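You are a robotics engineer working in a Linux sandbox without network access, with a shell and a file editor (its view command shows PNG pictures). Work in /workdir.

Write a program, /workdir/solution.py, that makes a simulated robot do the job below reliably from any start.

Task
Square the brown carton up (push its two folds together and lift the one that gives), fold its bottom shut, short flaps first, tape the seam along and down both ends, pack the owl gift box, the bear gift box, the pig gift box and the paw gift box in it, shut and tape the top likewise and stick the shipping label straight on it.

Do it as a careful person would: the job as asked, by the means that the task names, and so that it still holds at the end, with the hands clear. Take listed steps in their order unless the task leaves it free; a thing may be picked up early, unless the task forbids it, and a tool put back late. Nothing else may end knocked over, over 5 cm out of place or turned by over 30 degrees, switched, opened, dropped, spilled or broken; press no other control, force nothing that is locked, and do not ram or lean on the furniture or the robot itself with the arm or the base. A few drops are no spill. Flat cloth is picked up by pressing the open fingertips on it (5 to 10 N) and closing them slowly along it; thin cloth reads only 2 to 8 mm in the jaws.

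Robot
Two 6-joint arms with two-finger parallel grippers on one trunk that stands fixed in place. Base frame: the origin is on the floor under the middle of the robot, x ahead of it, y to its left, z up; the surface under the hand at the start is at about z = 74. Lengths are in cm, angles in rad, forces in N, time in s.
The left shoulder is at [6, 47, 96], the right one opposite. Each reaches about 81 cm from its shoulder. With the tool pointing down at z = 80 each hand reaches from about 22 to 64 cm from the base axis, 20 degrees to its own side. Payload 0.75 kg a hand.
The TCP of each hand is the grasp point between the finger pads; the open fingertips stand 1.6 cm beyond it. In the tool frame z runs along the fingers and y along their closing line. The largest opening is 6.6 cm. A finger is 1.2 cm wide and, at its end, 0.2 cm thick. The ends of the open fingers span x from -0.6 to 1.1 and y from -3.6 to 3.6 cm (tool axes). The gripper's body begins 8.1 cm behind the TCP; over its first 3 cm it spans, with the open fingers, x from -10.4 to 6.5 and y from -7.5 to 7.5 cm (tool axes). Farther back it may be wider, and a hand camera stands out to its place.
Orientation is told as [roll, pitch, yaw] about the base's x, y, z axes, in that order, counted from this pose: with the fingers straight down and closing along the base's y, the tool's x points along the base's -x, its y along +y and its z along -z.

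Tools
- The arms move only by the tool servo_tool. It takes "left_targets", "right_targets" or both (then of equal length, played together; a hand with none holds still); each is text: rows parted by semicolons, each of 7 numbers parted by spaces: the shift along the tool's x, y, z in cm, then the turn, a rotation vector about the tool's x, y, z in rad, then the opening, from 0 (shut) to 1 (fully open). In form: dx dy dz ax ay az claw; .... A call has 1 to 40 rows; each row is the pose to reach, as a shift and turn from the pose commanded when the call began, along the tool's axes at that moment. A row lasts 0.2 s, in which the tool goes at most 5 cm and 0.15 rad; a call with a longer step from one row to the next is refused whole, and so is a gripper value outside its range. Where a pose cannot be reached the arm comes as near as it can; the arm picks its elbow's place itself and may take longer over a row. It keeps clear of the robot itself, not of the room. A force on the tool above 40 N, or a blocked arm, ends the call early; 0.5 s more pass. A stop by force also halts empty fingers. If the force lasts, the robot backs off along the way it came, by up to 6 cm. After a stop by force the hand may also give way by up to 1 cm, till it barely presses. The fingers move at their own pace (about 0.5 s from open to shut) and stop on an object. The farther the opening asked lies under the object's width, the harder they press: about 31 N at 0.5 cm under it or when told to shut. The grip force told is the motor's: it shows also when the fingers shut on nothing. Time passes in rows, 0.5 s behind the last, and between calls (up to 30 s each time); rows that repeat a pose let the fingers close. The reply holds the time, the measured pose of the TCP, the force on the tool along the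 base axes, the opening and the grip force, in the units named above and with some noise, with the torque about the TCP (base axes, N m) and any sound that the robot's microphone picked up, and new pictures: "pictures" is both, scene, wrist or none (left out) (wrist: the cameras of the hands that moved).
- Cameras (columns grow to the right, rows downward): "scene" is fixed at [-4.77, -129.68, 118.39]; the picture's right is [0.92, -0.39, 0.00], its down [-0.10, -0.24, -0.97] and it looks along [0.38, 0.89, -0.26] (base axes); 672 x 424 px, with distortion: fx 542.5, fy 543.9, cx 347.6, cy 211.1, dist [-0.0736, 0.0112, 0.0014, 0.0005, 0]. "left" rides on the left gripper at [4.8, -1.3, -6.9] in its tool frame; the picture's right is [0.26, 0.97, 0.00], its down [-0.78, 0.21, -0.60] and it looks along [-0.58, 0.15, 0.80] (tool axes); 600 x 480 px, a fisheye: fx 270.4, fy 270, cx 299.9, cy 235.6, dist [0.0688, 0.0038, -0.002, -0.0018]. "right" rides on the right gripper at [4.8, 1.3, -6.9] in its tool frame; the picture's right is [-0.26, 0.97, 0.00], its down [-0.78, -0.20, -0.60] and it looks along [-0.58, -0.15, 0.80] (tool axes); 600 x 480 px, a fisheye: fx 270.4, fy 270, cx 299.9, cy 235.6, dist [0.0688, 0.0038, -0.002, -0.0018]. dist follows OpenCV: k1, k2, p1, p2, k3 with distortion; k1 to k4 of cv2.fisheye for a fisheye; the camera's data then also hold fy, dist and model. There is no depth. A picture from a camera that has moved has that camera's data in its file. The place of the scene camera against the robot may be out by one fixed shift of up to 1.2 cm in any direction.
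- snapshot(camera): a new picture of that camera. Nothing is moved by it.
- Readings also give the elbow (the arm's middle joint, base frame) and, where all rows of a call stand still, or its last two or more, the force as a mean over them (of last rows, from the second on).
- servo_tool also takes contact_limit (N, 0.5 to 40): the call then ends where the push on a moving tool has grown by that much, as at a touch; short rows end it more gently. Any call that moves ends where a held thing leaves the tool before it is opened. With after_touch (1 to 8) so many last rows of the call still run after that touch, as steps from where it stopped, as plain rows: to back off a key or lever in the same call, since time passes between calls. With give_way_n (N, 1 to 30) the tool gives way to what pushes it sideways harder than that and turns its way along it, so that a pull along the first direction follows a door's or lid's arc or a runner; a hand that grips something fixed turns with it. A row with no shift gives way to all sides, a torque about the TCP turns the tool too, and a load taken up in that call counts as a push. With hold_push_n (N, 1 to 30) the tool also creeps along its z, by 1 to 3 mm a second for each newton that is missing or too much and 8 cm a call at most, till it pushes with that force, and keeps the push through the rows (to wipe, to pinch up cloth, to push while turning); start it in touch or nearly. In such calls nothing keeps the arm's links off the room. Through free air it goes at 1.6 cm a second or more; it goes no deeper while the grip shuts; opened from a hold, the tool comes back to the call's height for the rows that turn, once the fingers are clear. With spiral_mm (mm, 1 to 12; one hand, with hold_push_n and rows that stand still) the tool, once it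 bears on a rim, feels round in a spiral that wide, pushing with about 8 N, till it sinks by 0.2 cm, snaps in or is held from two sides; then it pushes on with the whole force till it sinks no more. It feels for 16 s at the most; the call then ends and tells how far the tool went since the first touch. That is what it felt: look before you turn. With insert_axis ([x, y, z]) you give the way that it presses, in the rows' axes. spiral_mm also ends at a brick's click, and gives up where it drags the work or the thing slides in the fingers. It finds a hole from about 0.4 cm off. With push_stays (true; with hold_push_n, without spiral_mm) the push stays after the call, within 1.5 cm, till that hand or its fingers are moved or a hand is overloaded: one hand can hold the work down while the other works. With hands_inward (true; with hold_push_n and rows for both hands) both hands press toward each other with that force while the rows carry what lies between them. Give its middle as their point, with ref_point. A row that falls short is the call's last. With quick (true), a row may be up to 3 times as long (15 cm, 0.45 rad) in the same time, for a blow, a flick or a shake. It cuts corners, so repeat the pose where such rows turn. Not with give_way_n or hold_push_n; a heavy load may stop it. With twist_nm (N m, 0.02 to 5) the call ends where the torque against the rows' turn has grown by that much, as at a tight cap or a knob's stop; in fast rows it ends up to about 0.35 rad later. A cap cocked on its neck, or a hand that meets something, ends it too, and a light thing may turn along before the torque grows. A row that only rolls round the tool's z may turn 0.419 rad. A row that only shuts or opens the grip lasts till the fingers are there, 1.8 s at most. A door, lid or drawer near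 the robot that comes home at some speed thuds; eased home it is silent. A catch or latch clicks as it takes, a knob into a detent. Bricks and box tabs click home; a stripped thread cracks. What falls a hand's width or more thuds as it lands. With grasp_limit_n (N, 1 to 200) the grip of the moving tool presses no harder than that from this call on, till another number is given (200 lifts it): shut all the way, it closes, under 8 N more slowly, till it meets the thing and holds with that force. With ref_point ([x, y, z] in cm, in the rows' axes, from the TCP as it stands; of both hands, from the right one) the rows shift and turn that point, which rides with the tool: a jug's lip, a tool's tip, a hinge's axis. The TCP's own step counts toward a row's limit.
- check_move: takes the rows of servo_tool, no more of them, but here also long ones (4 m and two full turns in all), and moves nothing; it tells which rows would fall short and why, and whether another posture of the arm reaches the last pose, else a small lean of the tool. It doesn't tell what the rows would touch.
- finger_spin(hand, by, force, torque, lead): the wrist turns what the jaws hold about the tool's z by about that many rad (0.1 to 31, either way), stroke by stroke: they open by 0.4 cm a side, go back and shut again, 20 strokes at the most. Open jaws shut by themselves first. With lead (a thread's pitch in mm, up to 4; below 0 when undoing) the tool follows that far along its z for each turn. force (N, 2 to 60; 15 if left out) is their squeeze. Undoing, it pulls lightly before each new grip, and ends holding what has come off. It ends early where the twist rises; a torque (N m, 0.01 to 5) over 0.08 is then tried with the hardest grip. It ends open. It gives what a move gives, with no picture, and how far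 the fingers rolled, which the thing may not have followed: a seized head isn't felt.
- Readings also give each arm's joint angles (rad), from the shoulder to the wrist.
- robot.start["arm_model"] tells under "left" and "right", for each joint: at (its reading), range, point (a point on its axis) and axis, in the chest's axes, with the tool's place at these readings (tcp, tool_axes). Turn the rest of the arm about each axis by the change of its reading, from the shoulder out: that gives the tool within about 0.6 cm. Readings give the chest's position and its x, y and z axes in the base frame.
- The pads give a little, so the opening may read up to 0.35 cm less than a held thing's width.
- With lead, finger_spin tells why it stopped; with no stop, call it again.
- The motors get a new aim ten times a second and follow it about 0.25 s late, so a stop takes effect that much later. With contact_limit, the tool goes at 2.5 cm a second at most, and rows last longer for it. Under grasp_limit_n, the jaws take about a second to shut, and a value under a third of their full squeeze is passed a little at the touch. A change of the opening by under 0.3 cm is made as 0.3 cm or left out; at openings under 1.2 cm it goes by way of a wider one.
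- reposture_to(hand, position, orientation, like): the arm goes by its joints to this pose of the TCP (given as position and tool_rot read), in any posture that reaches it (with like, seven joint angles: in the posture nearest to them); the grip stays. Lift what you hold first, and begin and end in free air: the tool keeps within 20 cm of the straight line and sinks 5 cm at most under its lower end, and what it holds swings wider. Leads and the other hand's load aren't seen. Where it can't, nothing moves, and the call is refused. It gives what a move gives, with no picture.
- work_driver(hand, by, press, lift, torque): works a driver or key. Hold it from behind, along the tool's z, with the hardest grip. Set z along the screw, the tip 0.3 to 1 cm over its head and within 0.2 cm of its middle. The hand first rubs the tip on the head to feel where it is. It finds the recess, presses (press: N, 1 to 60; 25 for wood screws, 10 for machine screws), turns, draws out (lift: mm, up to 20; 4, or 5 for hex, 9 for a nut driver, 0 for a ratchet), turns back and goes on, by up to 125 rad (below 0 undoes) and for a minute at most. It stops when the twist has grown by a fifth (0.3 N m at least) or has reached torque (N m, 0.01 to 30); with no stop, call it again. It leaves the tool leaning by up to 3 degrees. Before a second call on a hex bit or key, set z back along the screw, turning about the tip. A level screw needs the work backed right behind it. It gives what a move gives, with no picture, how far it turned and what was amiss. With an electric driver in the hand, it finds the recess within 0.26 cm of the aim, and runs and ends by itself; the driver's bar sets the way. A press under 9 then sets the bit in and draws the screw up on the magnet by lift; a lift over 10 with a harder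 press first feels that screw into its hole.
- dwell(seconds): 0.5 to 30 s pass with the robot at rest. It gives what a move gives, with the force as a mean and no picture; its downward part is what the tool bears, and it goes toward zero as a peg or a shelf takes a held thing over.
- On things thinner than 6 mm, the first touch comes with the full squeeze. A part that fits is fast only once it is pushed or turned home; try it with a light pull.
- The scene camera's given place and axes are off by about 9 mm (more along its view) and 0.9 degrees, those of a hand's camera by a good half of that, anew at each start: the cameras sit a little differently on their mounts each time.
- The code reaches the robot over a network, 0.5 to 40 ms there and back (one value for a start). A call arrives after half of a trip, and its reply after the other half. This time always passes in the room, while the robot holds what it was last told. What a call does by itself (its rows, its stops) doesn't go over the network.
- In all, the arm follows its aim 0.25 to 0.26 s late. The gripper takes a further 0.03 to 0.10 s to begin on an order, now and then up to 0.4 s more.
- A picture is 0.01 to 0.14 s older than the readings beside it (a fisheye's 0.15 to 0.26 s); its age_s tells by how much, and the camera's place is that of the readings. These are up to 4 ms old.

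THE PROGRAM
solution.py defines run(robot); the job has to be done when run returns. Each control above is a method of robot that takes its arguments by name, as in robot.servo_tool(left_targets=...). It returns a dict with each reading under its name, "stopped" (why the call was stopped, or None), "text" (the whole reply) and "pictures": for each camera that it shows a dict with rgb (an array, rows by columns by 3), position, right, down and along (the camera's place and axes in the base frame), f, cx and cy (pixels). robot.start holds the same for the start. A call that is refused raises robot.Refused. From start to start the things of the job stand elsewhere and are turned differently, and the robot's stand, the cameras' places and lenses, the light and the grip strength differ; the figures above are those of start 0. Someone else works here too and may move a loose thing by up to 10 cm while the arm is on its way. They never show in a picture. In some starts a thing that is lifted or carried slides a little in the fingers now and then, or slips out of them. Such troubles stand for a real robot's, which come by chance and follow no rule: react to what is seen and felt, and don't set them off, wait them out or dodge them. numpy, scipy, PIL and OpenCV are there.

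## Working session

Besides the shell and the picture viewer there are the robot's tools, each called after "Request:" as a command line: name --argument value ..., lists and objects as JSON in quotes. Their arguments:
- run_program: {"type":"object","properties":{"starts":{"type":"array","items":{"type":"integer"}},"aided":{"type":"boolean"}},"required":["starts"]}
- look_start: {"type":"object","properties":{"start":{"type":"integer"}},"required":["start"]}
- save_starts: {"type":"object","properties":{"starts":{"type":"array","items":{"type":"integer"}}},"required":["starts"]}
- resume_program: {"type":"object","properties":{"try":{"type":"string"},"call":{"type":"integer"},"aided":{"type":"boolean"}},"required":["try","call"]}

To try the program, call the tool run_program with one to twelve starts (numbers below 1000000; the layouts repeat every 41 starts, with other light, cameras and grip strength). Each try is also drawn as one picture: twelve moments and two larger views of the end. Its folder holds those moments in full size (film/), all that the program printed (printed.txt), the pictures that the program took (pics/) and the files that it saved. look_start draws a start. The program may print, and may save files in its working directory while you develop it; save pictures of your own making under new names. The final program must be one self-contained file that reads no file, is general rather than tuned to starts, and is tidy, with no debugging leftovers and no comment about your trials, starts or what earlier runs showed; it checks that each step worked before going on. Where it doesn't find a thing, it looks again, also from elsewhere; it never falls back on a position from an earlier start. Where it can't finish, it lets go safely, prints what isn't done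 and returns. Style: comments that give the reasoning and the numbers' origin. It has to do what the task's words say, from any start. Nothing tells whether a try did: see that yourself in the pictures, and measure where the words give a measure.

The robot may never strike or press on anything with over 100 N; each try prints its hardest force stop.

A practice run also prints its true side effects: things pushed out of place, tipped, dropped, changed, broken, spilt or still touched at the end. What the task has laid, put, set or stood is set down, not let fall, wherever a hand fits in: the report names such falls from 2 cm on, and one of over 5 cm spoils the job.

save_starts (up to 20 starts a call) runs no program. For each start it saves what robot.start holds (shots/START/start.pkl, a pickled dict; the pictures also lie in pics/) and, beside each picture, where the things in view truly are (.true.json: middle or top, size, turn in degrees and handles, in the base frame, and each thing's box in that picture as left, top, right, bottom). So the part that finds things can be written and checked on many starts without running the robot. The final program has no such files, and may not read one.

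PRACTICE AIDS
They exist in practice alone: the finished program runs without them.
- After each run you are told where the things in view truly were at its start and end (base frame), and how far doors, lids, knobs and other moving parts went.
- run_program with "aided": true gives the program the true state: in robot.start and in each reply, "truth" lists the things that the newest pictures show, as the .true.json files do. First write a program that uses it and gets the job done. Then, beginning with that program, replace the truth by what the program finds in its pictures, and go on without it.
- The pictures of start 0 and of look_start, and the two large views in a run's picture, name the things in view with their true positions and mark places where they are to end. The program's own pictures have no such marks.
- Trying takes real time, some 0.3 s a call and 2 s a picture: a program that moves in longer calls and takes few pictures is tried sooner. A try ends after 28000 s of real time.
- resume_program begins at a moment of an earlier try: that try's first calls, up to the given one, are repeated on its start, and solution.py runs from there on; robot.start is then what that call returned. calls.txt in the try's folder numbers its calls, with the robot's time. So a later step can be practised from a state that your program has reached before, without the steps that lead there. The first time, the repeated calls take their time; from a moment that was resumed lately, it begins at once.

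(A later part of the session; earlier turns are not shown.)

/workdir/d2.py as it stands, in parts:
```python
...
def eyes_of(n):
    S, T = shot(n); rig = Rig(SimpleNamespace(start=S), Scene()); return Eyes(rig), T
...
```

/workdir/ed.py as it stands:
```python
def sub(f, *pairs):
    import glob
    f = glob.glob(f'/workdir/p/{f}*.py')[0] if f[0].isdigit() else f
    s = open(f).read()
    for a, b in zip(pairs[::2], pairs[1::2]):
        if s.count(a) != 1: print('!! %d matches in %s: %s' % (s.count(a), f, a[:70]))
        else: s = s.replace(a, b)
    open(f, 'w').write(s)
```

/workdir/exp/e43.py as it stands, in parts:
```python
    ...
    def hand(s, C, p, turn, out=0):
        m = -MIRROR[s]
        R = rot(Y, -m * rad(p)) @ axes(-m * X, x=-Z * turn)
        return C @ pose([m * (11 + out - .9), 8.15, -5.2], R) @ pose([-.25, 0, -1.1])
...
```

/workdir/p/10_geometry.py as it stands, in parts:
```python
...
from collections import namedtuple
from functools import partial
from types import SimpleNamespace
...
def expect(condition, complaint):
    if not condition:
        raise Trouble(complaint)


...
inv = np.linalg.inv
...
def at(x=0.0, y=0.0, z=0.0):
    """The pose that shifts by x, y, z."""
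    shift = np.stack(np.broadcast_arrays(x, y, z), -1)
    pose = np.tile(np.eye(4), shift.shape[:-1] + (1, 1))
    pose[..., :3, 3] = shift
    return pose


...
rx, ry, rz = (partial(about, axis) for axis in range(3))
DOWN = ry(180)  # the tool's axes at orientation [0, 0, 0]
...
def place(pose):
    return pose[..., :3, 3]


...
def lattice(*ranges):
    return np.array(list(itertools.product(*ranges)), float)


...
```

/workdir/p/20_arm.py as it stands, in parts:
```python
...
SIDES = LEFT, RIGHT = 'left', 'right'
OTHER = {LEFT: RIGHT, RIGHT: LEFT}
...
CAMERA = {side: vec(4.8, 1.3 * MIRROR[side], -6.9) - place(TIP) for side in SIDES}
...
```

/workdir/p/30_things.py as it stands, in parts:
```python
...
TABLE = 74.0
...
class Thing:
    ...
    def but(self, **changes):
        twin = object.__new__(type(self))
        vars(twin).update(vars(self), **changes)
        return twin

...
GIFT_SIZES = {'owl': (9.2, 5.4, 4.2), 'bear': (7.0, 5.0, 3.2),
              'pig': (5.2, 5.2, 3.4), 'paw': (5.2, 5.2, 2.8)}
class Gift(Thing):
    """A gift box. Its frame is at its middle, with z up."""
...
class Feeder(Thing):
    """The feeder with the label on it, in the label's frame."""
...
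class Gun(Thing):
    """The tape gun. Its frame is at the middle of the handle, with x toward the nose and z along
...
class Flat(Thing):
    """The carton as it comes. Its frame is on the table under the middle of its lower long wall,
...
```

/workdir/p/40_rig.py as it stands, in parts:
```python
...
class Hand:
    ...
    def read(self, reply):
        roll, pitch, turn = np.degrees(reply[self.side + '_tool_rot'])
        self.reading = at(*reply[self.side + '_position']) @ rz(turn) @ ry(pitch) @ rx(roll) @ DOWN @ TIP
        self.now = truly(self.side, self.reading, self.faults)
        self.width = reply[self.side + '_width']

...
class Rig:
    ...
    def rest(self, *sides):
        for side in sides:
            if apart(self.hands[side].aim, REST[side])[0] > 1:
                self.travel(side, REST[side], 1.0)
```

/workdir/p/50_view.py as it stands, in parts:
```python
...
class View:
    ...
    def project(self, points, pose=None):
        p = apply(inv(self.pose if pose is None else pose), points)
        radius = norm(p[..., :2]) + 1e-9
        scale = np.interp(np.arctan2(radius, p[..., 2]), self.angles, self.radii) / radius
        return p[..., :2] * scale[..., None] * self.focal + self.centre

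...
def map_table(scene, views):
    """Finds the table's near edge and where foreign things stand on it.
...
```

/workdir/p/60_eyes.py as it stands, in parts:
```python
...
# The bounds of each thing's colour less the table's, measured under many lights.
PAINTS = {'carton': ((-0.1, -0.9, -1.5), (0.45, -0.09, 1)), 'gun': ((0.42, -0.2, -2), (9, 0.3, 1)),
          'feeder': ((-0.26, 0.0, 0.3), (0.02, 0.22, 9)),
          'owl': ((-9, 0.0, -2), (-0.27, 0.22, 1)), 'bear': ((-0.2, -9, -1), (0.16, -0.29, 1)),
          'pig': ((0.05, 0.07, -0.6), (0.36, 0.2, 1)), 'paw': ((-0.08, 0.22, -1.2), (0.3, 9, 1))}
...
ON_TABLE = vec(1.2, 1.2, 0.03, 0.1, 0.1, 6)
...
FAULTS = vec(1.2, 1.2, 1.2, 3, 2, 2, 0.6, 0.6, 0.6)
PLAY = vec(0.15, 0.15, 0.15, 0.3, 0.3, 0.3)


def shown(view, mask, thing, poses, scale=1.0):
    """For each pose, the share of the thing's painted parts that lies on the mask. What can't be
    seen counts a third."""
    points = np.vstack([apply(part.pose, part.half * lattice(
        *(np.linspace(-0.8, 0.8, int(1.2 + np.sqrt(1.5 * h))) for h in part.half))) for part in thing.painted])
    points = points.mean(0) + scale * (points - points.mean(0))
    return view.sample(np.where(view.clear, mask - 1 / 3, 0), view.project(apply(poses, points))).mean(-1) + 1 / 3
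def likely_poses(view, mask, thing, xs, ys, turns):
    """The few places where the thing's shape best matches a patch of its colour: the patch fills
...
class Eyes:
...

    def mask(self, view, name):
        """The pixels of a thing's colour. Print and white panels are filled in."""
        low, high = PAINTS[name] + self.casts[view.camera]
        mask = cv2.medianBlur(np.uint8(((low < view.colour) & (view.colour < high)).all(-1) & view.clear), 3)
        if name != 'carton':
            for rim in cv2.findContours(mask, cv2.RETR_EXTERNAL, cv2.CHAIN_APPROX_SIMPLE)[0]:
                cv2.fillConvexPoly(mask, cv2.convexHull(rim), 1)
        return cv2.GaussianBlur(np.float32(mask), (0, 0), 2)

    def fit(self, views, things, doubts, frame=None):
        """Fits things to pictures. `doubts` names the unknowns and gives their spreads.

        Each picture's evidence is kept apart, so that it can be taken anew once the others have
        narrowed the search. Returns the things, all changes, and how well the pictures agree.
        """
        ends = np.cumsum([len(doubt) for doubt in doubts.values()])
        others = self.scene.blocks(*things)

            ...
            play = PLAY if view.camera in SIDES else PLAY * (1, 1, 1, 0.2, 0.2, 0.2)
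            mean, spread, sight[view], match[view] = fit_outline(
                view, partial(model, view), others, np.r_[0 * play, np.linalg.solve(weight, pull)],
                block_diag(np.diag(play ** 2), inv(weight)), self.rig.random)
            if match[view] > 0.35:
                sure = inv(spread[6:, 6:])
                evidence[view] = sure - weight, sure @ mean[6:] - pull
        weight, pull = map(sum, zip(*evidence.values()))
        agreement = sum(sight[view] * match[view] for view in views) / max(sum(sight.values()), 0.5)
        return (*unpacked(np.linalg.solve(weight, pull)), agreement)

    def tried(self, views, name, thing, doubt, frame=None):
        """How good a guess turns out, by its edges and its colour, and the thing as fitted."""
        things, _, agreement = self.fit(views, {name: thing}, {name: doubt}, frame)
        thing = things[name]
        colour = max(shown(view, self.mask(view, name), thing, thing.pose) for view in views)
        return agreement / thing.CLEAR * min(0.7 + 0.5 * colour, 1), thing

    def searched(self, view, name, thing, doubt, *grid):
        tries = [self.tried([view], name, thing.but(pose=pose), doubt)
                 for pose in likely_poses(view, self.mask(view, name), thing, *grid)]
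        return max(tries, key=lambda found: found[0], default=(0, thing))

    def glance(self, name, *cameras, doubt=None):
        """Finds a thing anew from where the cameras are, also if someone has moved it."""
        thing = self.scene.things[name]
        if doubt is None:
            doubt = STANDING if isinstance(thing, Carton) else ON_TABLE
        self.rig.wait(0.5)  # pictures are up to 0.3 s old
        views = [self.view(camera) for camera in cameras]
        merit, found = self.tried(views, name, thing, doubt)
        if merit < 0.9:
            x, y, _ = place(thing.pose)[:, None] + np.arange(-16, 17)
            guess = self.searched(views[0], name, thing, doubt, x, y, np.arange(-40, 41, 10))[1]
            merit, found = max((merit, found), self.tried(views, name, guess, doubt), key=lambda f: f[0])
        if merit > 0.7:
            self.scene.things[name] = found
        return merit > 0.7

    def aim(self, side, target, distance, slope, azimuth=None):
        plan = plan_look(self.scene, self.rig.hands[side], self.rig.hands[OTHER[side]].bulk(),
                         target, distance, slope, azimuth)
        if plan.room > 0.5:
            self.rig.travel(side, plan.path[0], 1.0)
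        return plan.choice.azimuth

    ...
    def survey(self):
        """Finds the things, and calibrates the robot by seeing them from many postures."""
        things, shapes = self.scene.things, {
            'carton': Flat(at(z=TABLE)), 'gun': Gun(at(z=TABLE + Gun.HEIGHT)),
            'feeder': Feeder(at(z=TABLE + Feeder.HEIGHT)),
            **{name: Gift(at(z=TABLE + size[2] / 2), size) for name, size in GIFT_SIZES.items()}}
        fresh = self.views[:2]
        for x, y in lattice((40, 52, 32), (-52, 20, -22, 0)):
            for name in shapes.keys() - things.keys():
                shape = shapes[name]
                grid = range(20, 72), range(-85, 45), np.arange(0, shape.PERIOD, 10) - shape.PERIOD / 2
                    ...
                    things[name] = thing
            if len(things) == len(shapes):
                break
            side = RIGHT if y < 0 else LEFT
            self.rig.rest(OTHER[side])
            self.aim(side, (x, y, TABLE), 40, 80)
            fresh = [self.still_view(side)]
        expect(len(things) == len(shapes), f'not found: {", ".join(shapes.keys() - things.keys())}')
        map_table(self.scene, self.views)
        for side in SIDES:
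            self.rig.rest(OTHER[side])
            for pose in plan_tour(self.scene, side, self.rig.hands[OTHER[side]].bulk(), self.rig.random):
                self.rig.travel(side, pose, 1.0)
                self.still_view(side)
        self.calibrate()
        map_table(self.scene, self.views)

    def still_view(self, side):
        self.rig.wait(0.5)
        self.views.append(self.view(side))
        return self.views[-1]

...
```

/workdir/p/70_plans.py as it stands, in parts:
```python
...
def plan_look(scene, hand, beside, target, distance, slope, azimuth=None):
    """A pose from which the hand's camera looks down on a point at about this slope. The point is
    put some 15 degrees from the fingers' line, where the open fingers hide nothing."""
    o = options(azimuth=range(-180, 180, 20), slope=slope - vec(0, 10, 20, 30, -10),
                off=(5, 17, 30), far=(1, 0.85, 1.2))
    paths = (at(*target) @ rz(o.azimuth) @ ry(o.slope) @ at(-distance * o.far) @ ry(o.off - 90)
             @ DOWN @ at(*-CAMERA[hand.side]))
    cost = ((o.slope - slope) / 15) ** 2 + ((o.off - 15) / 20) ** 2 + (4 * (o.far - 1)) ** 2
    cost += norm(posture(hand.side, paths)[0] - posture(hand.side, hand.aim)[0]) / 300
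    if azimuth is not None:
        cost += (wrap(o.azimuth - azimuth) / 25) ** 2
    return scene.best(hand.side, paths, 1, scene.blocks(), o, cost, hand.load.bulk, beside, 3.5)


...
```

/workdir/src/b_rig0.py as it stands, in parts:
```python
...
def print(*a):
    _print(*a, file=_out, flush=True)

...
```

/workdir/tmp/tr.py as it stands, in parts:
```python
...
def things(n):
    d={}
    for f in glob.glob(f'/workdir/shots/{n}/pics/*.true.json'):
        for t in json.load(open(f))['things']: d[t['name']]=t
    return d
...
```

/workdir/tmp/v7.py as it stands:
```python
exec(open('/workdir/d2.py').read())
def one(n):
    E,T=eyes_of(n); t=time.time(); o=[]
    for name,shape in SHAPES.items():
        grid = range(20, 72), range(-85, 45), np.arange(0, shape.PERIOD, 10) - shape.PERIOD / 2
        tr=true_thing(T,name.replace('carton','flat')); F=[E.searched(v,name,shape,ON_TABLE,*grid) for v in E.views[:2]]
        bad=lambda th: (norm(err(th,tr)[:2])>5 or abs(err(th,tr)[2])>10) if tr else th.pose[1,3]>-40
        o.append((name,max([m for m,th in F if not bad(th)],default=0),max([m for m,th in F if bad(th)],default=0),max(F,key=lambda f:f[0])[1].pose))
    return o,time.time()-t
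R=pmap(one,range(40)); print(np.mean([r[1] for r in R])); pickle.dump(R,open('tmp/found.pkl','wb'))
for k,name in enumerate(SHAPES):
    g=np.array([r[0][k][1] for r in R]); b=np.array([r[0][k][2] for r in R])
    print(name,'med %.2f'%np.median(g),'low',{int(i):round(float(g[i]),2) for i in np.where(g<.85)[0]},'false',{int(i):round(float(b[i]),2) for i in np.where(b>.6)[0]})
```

View /workdir/tmp/a.png

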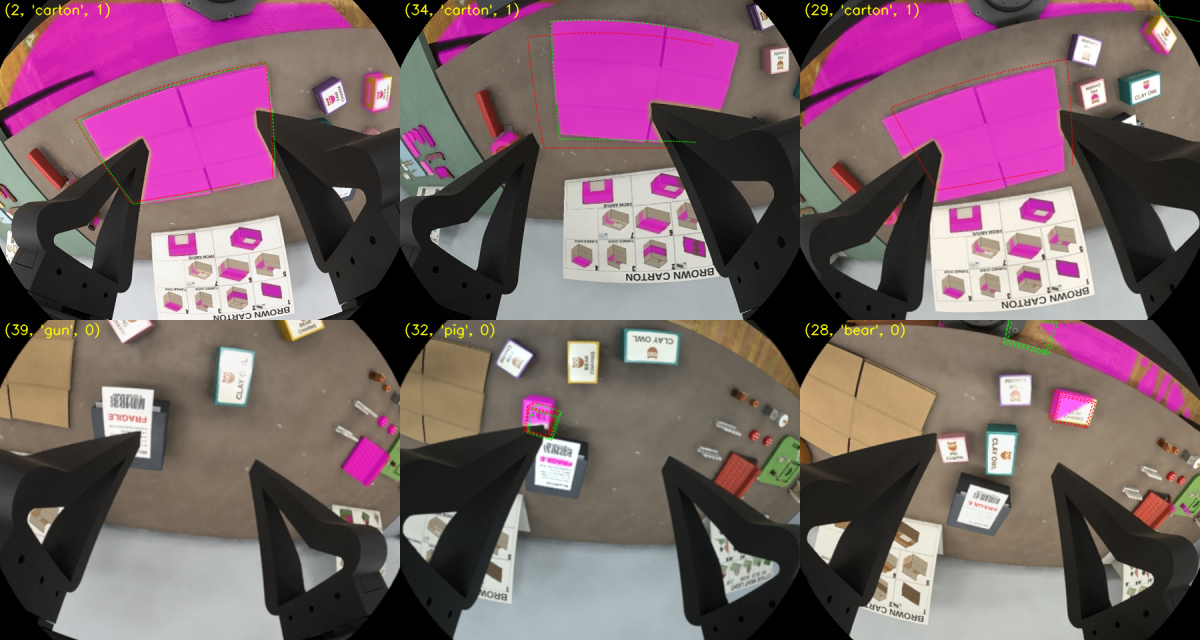

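```bash
cd /workdir && python3 - <<'E'
from ed import sub
s=open('p/60_eyes.py').read()
a=s.index("    def mask(self"); b=s.index("    def fit(self")
s=s[:a]+'''    def mask(self, view, name):
        """The pixels of a thing's colour. A gift box is a patch of white and its own colour; that
        and the label are filled in where they bear print."""
        own, white = (((low < view.colour) & (view.colour < high)).all(-1) & view.clear
                      for low, high in (PAINTS[name], WHITE) + self.casts[view.camera])
        mask = np.float32(own)
        if name not in ('carton', 'gun'):
            patches = ndimage.label(ndimage.binary_closing(own | white, iterations=2))[0]
            sizes, owns, whites = (np.bincount(patches.ravel(), np.ravel(part)) for part in (patches > 0, own, white))
            mask[:] = 0
            for patch in np.flatnonzero((sizes > 100) & (owns > 0.04 * sizes) & (whites > 0.1 * sizes)):
                cv2.fillConvexPoly(mask, cv2.convexHull(cv2.findNonZero(np.uint8(patches == patch))), 1)
        return cv2.GaussianBlur(mask, (0, 0), 2)

'''+s[b:]
a=s.index("        things, shapes = self"); b=s.index("        map_table(self.scene, self.views)")
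s=s[:a]+'''        shapes = {'carton': Flat(at(z=TABLE)), 'gun': Gun(at(z=TABLE + Gun.HEIGHT)),
                  'feeder': Feeder(at(z=TABLE + Feeder.HEIGHT)),
                  **{name: Gift(at(z=TABLE + size[2] / 2), size) for name, size in GIFT_SIZES.items()}}
        best, fresh = dict.fromkeys(shapes, Guess(0, None)), self.views[:2]
        for count, (x, y) in enumerate(lattice((40, 52, 30), (22, 0, -22, -55))):
            side = RIGHT if y < 0 else LEFT
            self.rig.rest(OTHER[side])
            self.aim(side, (x, y, TABLE), 40, 80)
            for view, (name, shape) in itertools.product(fresh + [self.still_view(side)], shapes.items()):
                turns = np.arange(0, shape.PERIOD, 10) - shape.PERIOD / 2
                best[name] = best_of(best[name], self.searched(
                    view, name, shape, ON_TABLE, range(20, 72), range(-85, 45), turns))
            fresh, missing = [], [name for name, guess in best.items() if guess.merit < 0.9 - count / 60]
            if count >= 3 and not missing:
                break
        expect(not missing, 'not found: ' + ', '.join(missing))
        self.scene.things.update({name: guess.thing for name, guess in best.items()})
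'''+s[b:]
open('p/60_eyes.py','w').write(s)
sub('60',"PAINTS = {'carton'","WHITE = (-0.26, 0.0, 0.3), (0.02, 0.22, 9)\nPAINTS = {'carton'","'feeder': ((-0.26, 0.0, 0.3), (0.02, 0.22, 9)),","'feeder': WHITE, 'label': WHITE,",
'''0.3, 0.3, 0.3)

''','''0.3, 0.3, 0.3)

Guess = namedtuple('Guess', 'merit thing')  # a merit of 1 is what a right guess usually has


def best_of(*guesses):
    return max(guesses, key=lambda guess: guess.merit)

''',
'''        agreement = sum(sight[view] * match[view] for view in views) / max(sum(sight.values()), 0.5)
''','''        seen = sum(sight.values())
        agreement = sum(sight[view] * match[view] for view in views) / max(seen, 0.4 + 0.5 * seen)
''',"return agreement / thing.CLEAR * min(0.7 + 0.5 * colour, 1), thing","return Guess(agreement / thing.CLEAR * min(0.7 + 0.5 * colour, 1), thing)",
'''        tries = [self.tried([view], name, thing.but(pose=pose), doubt)
                 for pose in likely_poses(view, self.mask(view, name), thing, *grid)]
        return max(tries, key=lambda found: found[0], default=(0, thing))
''','''        return best_of(Guess(0, thing), *(self.tried([view], name, thing.but(pose=pose), doubt)
                                          for pose in likely_poses(view, self.mask(view, name), thing, *grid)))
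''','''        merit, found = self.tried(views, name, thing, doubt)
        if merit < 0.9:''','''        guess = self.tried(views, name, thing, doubt)
        if guess.merit < 0.9:''','''            guess = self.searched(views[0], name, thing, doubt, x, y, np.arange(-40, 41, 10))[1]
            merit, found = max((merit, found), self.tried(views, name, guess, doubt), key=lambda f: f[0])
        if merit > 0.7:
            self.scene.things[name] = found
        return merit > 0.7
''','''            thing = self.searched(views[0], name, thing, doubt, x, y, np.arange(-40, 41, 10)).thing
            guess = best_of(guess, self.tried(views, name, thing, doubt))
        if guess.merit > 0.7:
            self.scene.things[name] = guess.thing
        return guess.merit > 0.7
''',"        for side in SIDES:\n            self.rig.rest(OTHER[side])\n            for pose","        for side in (RIGHT, LEFT):\n            self.rig.rest(OTHER[side])\n            for pose",
"    def mask(self","    @lru_cache(maxsize=8)\n    def mask(self")
sub('10','import partial','import lru_cache, partial')
sub('70','''                off=(5, 17, 30), far=(1, 0.85, 1.2))
    paths = (at(*target) @ rz(o.azimuth) @ ry(o.slope) @ at(-distance * o.far) @ ry(o.off - 90)
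             @ DOWN @ at(*-CAMERA[hand.side]))
    cost = ((o.slope - slope) / 15) ** 2 + ((o.off - 15) / 20) ** 2''','''                roll=range(-180, 180, 30), off=(20, 32, 44), far=(1, 0.85, 1.2))
    paths = (at(*target) @ rz(o.azimuth) @ ry(o.slope) @ rx(o.roll) @ at(-distance * o.far)
             @ ry(o.off - 90) @ DOWN @ at(*-CAMERA[hand.side]))
    cost = ((o.slope - slope) / 15) ** 2 + ((o.off - 32) / 20) ** 2''')
E
cat > tmp/v1.py <<'E'
exec(open('/workdir/d2.py').read())
E,T=eyes_of(0); v=E.views[0]; h=E.rig.left
for off in (-60,-45,-30,0,15,32):
    P=at(-30)@ry(off-90)@DOWN@at(*-CAMERA[LEFT]); print(off,v.project(place(h.now@inv(P))[None]))
E
export OMP_NUM_THREADS=1 OPENBLAS_NUM_THREADS=1; python3 tmp/v1.py; sed -i 's/\[:2\])>5 or/[:2])>7 or/; s/th.pose\[1,3\]>-40/th.pose[1,3]>-33/' tmp/v7.py; python3 tmp/v7.py
```

```text
-60 [[ 400.07 -200.66]]
-45 [[ 377.38 -178.06]]
-30 [[347.28 -98.06]]
0 [[299.85  59.27]]
15 [[281.33 131.53]]
32 [[263.08 210.67]]
3.523325276374817
carton med 1.02 low {9: 0.83, 12: 0.51, 14: 0.85, 17: 0.74, 20: 0.79, 22: 0.76, 24: 0.73, 29: 0.71, 32: 0.84, 36: 0.82, 37: 0.75} false {2: 0.77, 27: 0.68, 29: 0.8}
gun med 0.83 low {1: 0.4, 2: 0.79, 3: 0.7, 6: 0.0, 13: 0.83, 15: 0.83, 16: 0.41, 18: 0.35, 19: 0.8, 21: 0.67, 23: 0.64, 24: 0.71, 27: 0.78, 28: 0.21, 29: 0.62, 31: 0.68, 33: 0.0, 34: 0.7, 35: 0.71, 37: 0.77, 38: 0.66} false {}
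feeder med 0.99 low {2: 0.81, 4: 0.83, 15: 0.59, 22: 0.65, 26: 0.0, 29: 0.83} false {}
owl med 1.01 low {2: 0.0, 15: 0.79, 26: 0.0} false {}
bear med 0.97 low {15: 0.0, 16: 0.81, 26: 0.0, 29: 0.8, 36: 0.0, 39: 0.6} false {15: 0.69, 19: 0.77, 31: 0.62}
pig med 0.93 low {12: 0.0, 15: 0.82, 16: 0.76, 17: 0.82, 27: 0.6, 30: 0.82, 34: 0.83, 36: 0.81, 38: 0.82} false {7: 0.66, 9: 0.71, 12: 0.7, 13: 0.92, 25: 0.87, 34: 0.69, 37: 0.71, 38: 0.73, 39: 0.64}
paw med 1.00 low {1: 0.84, 25: 0.8, 26: 0.0, 34: 0.85, 39: 0.7} false {37: 0.67}
```

```bash
cd /workdir && for f in 12 13 16 17 45 46; do echo "## $f"; grep -v "print(\|def say" exp/e$f.py | cut -c1-190; done; cat runs/018*/out.txt runs/019*/out.txt runs/022*/out.txt | grep '^@' | cut -c1-110 | head -40
```

```text
## 12
def main(g):
    C = g.mem['C']; ey = C[:3, 1]; ex = C[:3, 0]
    T0 = g.now['right']; F0 = apply(T0, [0.25, 0, 1.6])
    H = F0 + 16 * (np.cos(rad(7.5)) * ey - np.sin(rad(7.5)) * Z) - 1.5 * ey
    def R(th, push=0.8):
        F = H + 16 * (-np.cos(rad(th)) * ey + np.sin(rad(th)) * Z)
        F = F + push * unit(H + 22 * ey - F)
        return pose(F, rot(ex, rad(np.interp(th, [0, 90, 130], [0, -15, -20])))) @ pose(-F0) @ T0
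    Lp = shifted(g.cmd['left'], ey * 2.2 + ex * 1.5 - Z * 0.5)
    g.move(right=[R(t, p) for t, p in ((10, 3.5), (14, 3), (18, 2), (22, 1.2))], left=[blend(g.cmd['left'], Lp, s) for s in (0, .3, .6, 1)], v=3, pictures='scene'); state(g)
    for a, b in ((22, 55), (55, 90), (90, 110)):
        g.move(right=[R(t) for t in np.linspace(a, b, 8)[1:]], v=6, pictures='both'); state(g)
    g.move(right=shifted(R(100, -2), -4 * ey), v=5, pictures='scene'); state(g)
    g.move(right=R(60, -8), v=5, pictures='scene'); state(g)
    g.move(right=g.cmd['right'], hold=30, pictures='scene'); state(g)
## 13
def main(g):
    g.move(left=[shifted(g.cmd['left'], [0, 2, 12]), shifted(g.cmd['left'], [-10, 20, 22])])
    for top in (100, 140, 155):
        g.snap('scene'); C, th = carton(g)
        def R(a, r): return C @ tool([0, -6 - r * np.cos(rad(a)), 0.35 + r * np.sin(rad(a))], 90, 10, -90)
        g.move(right=R(th, 19), v=10)
        g.move(right=R(th, 15.2), v=3)
        g.move(right=[R(a, 15.2) for a in np.linspace(th, 100, 6)], v=4, pictures='scene'); state(g)
        if top > 100:
            g.move(right=[R(a, 15.5) for a in np.linspace(100, top, 6)], v=6, pictures='scene'); state(g)
        g.move(right=[R(a, 16.8) for a in np.linspace(top, 90, 6)] + [R(80, 20)], v=6, hold=5, pictures='scene'); state(g)
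## 16
def main(g):
    C = g.mem['C']; ey = C[:3, 1]
    T = g.now['right']
    g.move(left=[shifted(g.cmd['left'], 4 * ey + 4 * Z), shifted(g.cmd['left'], 10 * ey + 10 * Z), shifted(g.cmd['left'], [-10, 24, 22])], v=10, pictures='scene'); state(g)
    C, th = carton(g)
    y0 = (inv(C) @ g.now['right'])[1, 3] + 16 * np.cos(rad(th))
    R = lambda a, r: pose(apply(C, [0, y0 - r * np.cos(rad(a)), 1.9 + r * np.sin(rad(a))]), T[:3, :3])
    g.move(right=[R(a, 15.7) for a in np.linspace(th, 158, 5)], v=5, pictures='scene'); state(g)
    for a in (135, 115, 95):
        g.move(right=R(a, 16.5), v=5, pictures='scene'); state(g)
    g.move(right=R(90, 20), v=5, hold=4, pictures='scene'); state(g)
## 17
def main(g):
    g.snap('scene'); C, th = carton(g)
    G = lambda x, p=0: C @ pose([x, -16 * np.cos(rad(th)), 16 * np.sin(rad(th)) + 0.18], rot(Y, rad(p)) @ axes(X, x=-Y))
    go(g, right=shifted(G(-17, 20), Z * 8), rc=0.7)
    g.move(right=G(-16.5, 20), v=8)
    g.move(right=[G(-13, 18), G(-8, 5), G(-6.1)], v=5)
    g.move(rc=0, hold=4)
    g.move(right=shifted(G(-6.1), Z * 12), v=8)
    B = G(-6.1); R1 = rot(C[:3, 1], rad(90)) @ B[:3, :3]
    yaw = np.arctan2(C[1, 0], C[0, 0])
    R2 = rot(Z, -yaw - rad(90)) @ R1
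    g.move(right=[pose([40, -22, 104], R1), pose([37, -24, 102], R2)], pictures='scene'); state(g)
    g.move(right=pose([37, -24, 93.0], R2), v=5)
    g.move(rc=0.4, hold=3); g.move(right=pose([37, -24, 108], R2), v=10, pictures='scene'); state(g)
    F = hinge(g, 'front')
    L = lambda z: F @ pose([0.5, 0, z], axes([1, 0.3, -0.1], y=Y))
    go(g, left=L(12), lc=0)
    g.move(left=L(6), contact_limit=6); g.move(left=shifted(g.cmd['left'], -0.8 * Z), v=3, pictures='scene'); state(g)
    H = hinge(g, 'right')
    R0 = rot(X, -rad(12)) @ rot(Z, -rad(90)) @ DOWN
    P = lambda x, z, y=-1.5: H @ pose(vec(x, y, z) - 1.6 * R0[:, 2], R0)
    go(g, right=P(-2, 12), rc=0)
    g.move(right=[P(-1.8, 7), P(1.5, 6), P(3.5, 4.4)], v=5, pictures='scene'); state(g)
    if g.truth['brown carton right bottom flap']['now'] < 25: return
    g.move(right=P(0, 9), v=8, pictures='scene'); state(g)
    g.move(right=[P(-1.5, 7), P(3.5, 4.2), P(5, 0.4)], v=6, pictures='scene'); state(g)
    g.move(right=[P(3.5, 3.5), P(0, 8)], v=8, pictures='scene'); state(g)
    g.move(right=[P(3, 4.2), P(5, 0.4), P(4.5, -2.4)], v=6, pictures='scene'); state(g)
    g.move(right=[P(4, 2), P(1, 8)], v=8, pictures='scene'); state(g)
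    g.move(right=[P(3, 4.2), P(5, 0.4), P(4.5, -2.4)], v=6, hold=25, pictures='scene'); state(g)
    g.move(right=[P(4, 2), P(1, 8)], v=8, pictures='scene'); state(g)
## 45
def main(g):
    g.snap('scene'); K = upright(g, 145)
    K2 = pose([37.5, -3, 74], rot(Z, rad(95)))
    def cage(s, K, out=0, f=0):
        m = -MIRROR[s]; n = m * unit([1, -1, 0])
        T = K @ tool(vec(m * 11.3, -m * 8.3, 14.5) + (out - 2.6 + .4) * n, 135 if m > 0 else -45, 35)
        return (T, .8, np.r_[-f * K[:3, :3] @ n, 0, 0, 0]) if f else T
    go(g, **{s: shifted(cage(s, K, 4), 8 * Z) for s in SIDES}, lc=.8, rc=.8, flip={s: False for s in SIDES})
    g.move(**{s: [cage(s, K, 3), cage(s, K, .5)] for s in SIDES}, v=6)
    g.play({s: [cage(s, K, 0, f) for f in (1, 2, 3)] + [cage(s, blend(K, K2, u), 0, 3) for u in np.linspace(0, 1, 25)] for s in SIDES})
    g.move(**{s: [cage(s, K2, 3), shifted(cage(s, K2, 4), 9 * Z)] for s in SIDES}, v=6)
    K = K2
    L = lambda z: K @ tool([1, 6, z], 200, 20)
    def H(C, out=0, p=25):
        return C @ pose([-(11 + out - 1.9), 8.15, -4.6], rot(Y, rad(p)) @ axes(X, x=-Z)) @ pose([-.25, 0, -1.1])
    A = K @ pose([0, 0, 9.15])
    go(g, left=L(24), right=shifted(H(A, 4.5), 14 * Z), lc=0, rc=.45, flip={s: False for s in SIDES})
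    g.move(left=L(18.2), right=H(A, 4), v=8)
    z = 18.2 + g.now['left'][2, 3] - g.cmd['left'][2, 3]
    g.play({'left': [(L(z), 0, vec(0, 0, -f, 0, 0, 0)) for f in (10, 13, 16)]})
    row = lambda C, c, f, out=0: (H(C, out), c, np.r_[f * C[:3, 0], 0, 0, 0])
    g.play({'right': [row(A, .45, max(0, 5 - 2.2 * o), o) for o in np.linspace(3.6, 0, 9)]}, pictures='both'); state(g)
    g.play({'right': [row(A, c, f) for c, f in zip((.3, .15, 0, 0, 0, 0, 0), (5, 5, 5, 5, 5, 2, 0))]}, pictures='both'); state(g)
    g.move(left=[L(26), shifted(L(32), [0, 20, 0])])
    B = pose([42, -5, 74 + 8.4], rot(Z, rad(90)) @ rot(X, rad(90)))
    g.move(right=H(shifted(A, 8 * Z)), v=6, pictures='scene'); state(g)
    dwell(g, 5); g.snap('scene'); state(g)
    g.move(right=[H(blend(shifted(A, 8 * Z), shifted(B, 9 * Z), f)) for f in (.1, .2, .3, .4, .5)], pictures='scene'); state(g)
    g.move(right=[H(blend(shifted(A, 8 * Z), shifted(B, 9 * Z), f)) for f in (.6, .7, .8, .9, 1)], pictures='scene'); state(g)
    g.move(right=H(B), v=6, pictures='scene'); state(g)
    g.move(rc=.15, hold=3); g.move(right=H(B, 4), v=5, pictures='scene'); state(g)
## 46
def main(g):
    K2 = pose([37.5, -3, 74], rot(Z, rad(95)))
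    K = K2
    L = lambda z: K @ tool([1, 6, z], 200, 20)
    def H(C, out=0, p=25):
        return C @ pose([-(11 + out - 1.9), 8.15, -4.6], rot(Y, rad(p)) @ axes(X, x=-Z)) @ pose([-.25, 0, -1.1])
    A = K @ pose([0, 0, 9.15])
    g.play({'left': [(g.cmd['left'], 0, vec(0, 0, -f, 0, 0, 0)) for f in (10, 5, 0)]})
    g.move(left=[L(26), shifted(L(32), [0, 20, 0])])
    B = pose([42, -5, 74 + 8.4], rot(Z, rad(90)) @ rot(X, rad(90)))
    g.move(right=H(shifted(A, 8 * Z)), v=6, pictures='scene'); state(g)
    dwell(g, 5); g.snap('scene'); state(g)
    g.move(right=[H(blend(shifted(A, 8 * Z), shifted(B, 9 * Z), f)) for f in (.1, .2, .3, .4, .5)], pictures='scene'); state(g)
    g.move(right=[H(blend(shifted(A, 8 * Z), shifted(B, 9 * Z), f)) for f in (.6, .7, .8, .9, 1)], pictures='scene'); state(g)
    g.move(right=H(B), v=6, pictures='scene'); state(g)
    g.move(rc=.15, hold=3); g.move(right=H(B, 4), v=5, pictures='scene'); state(g)
```

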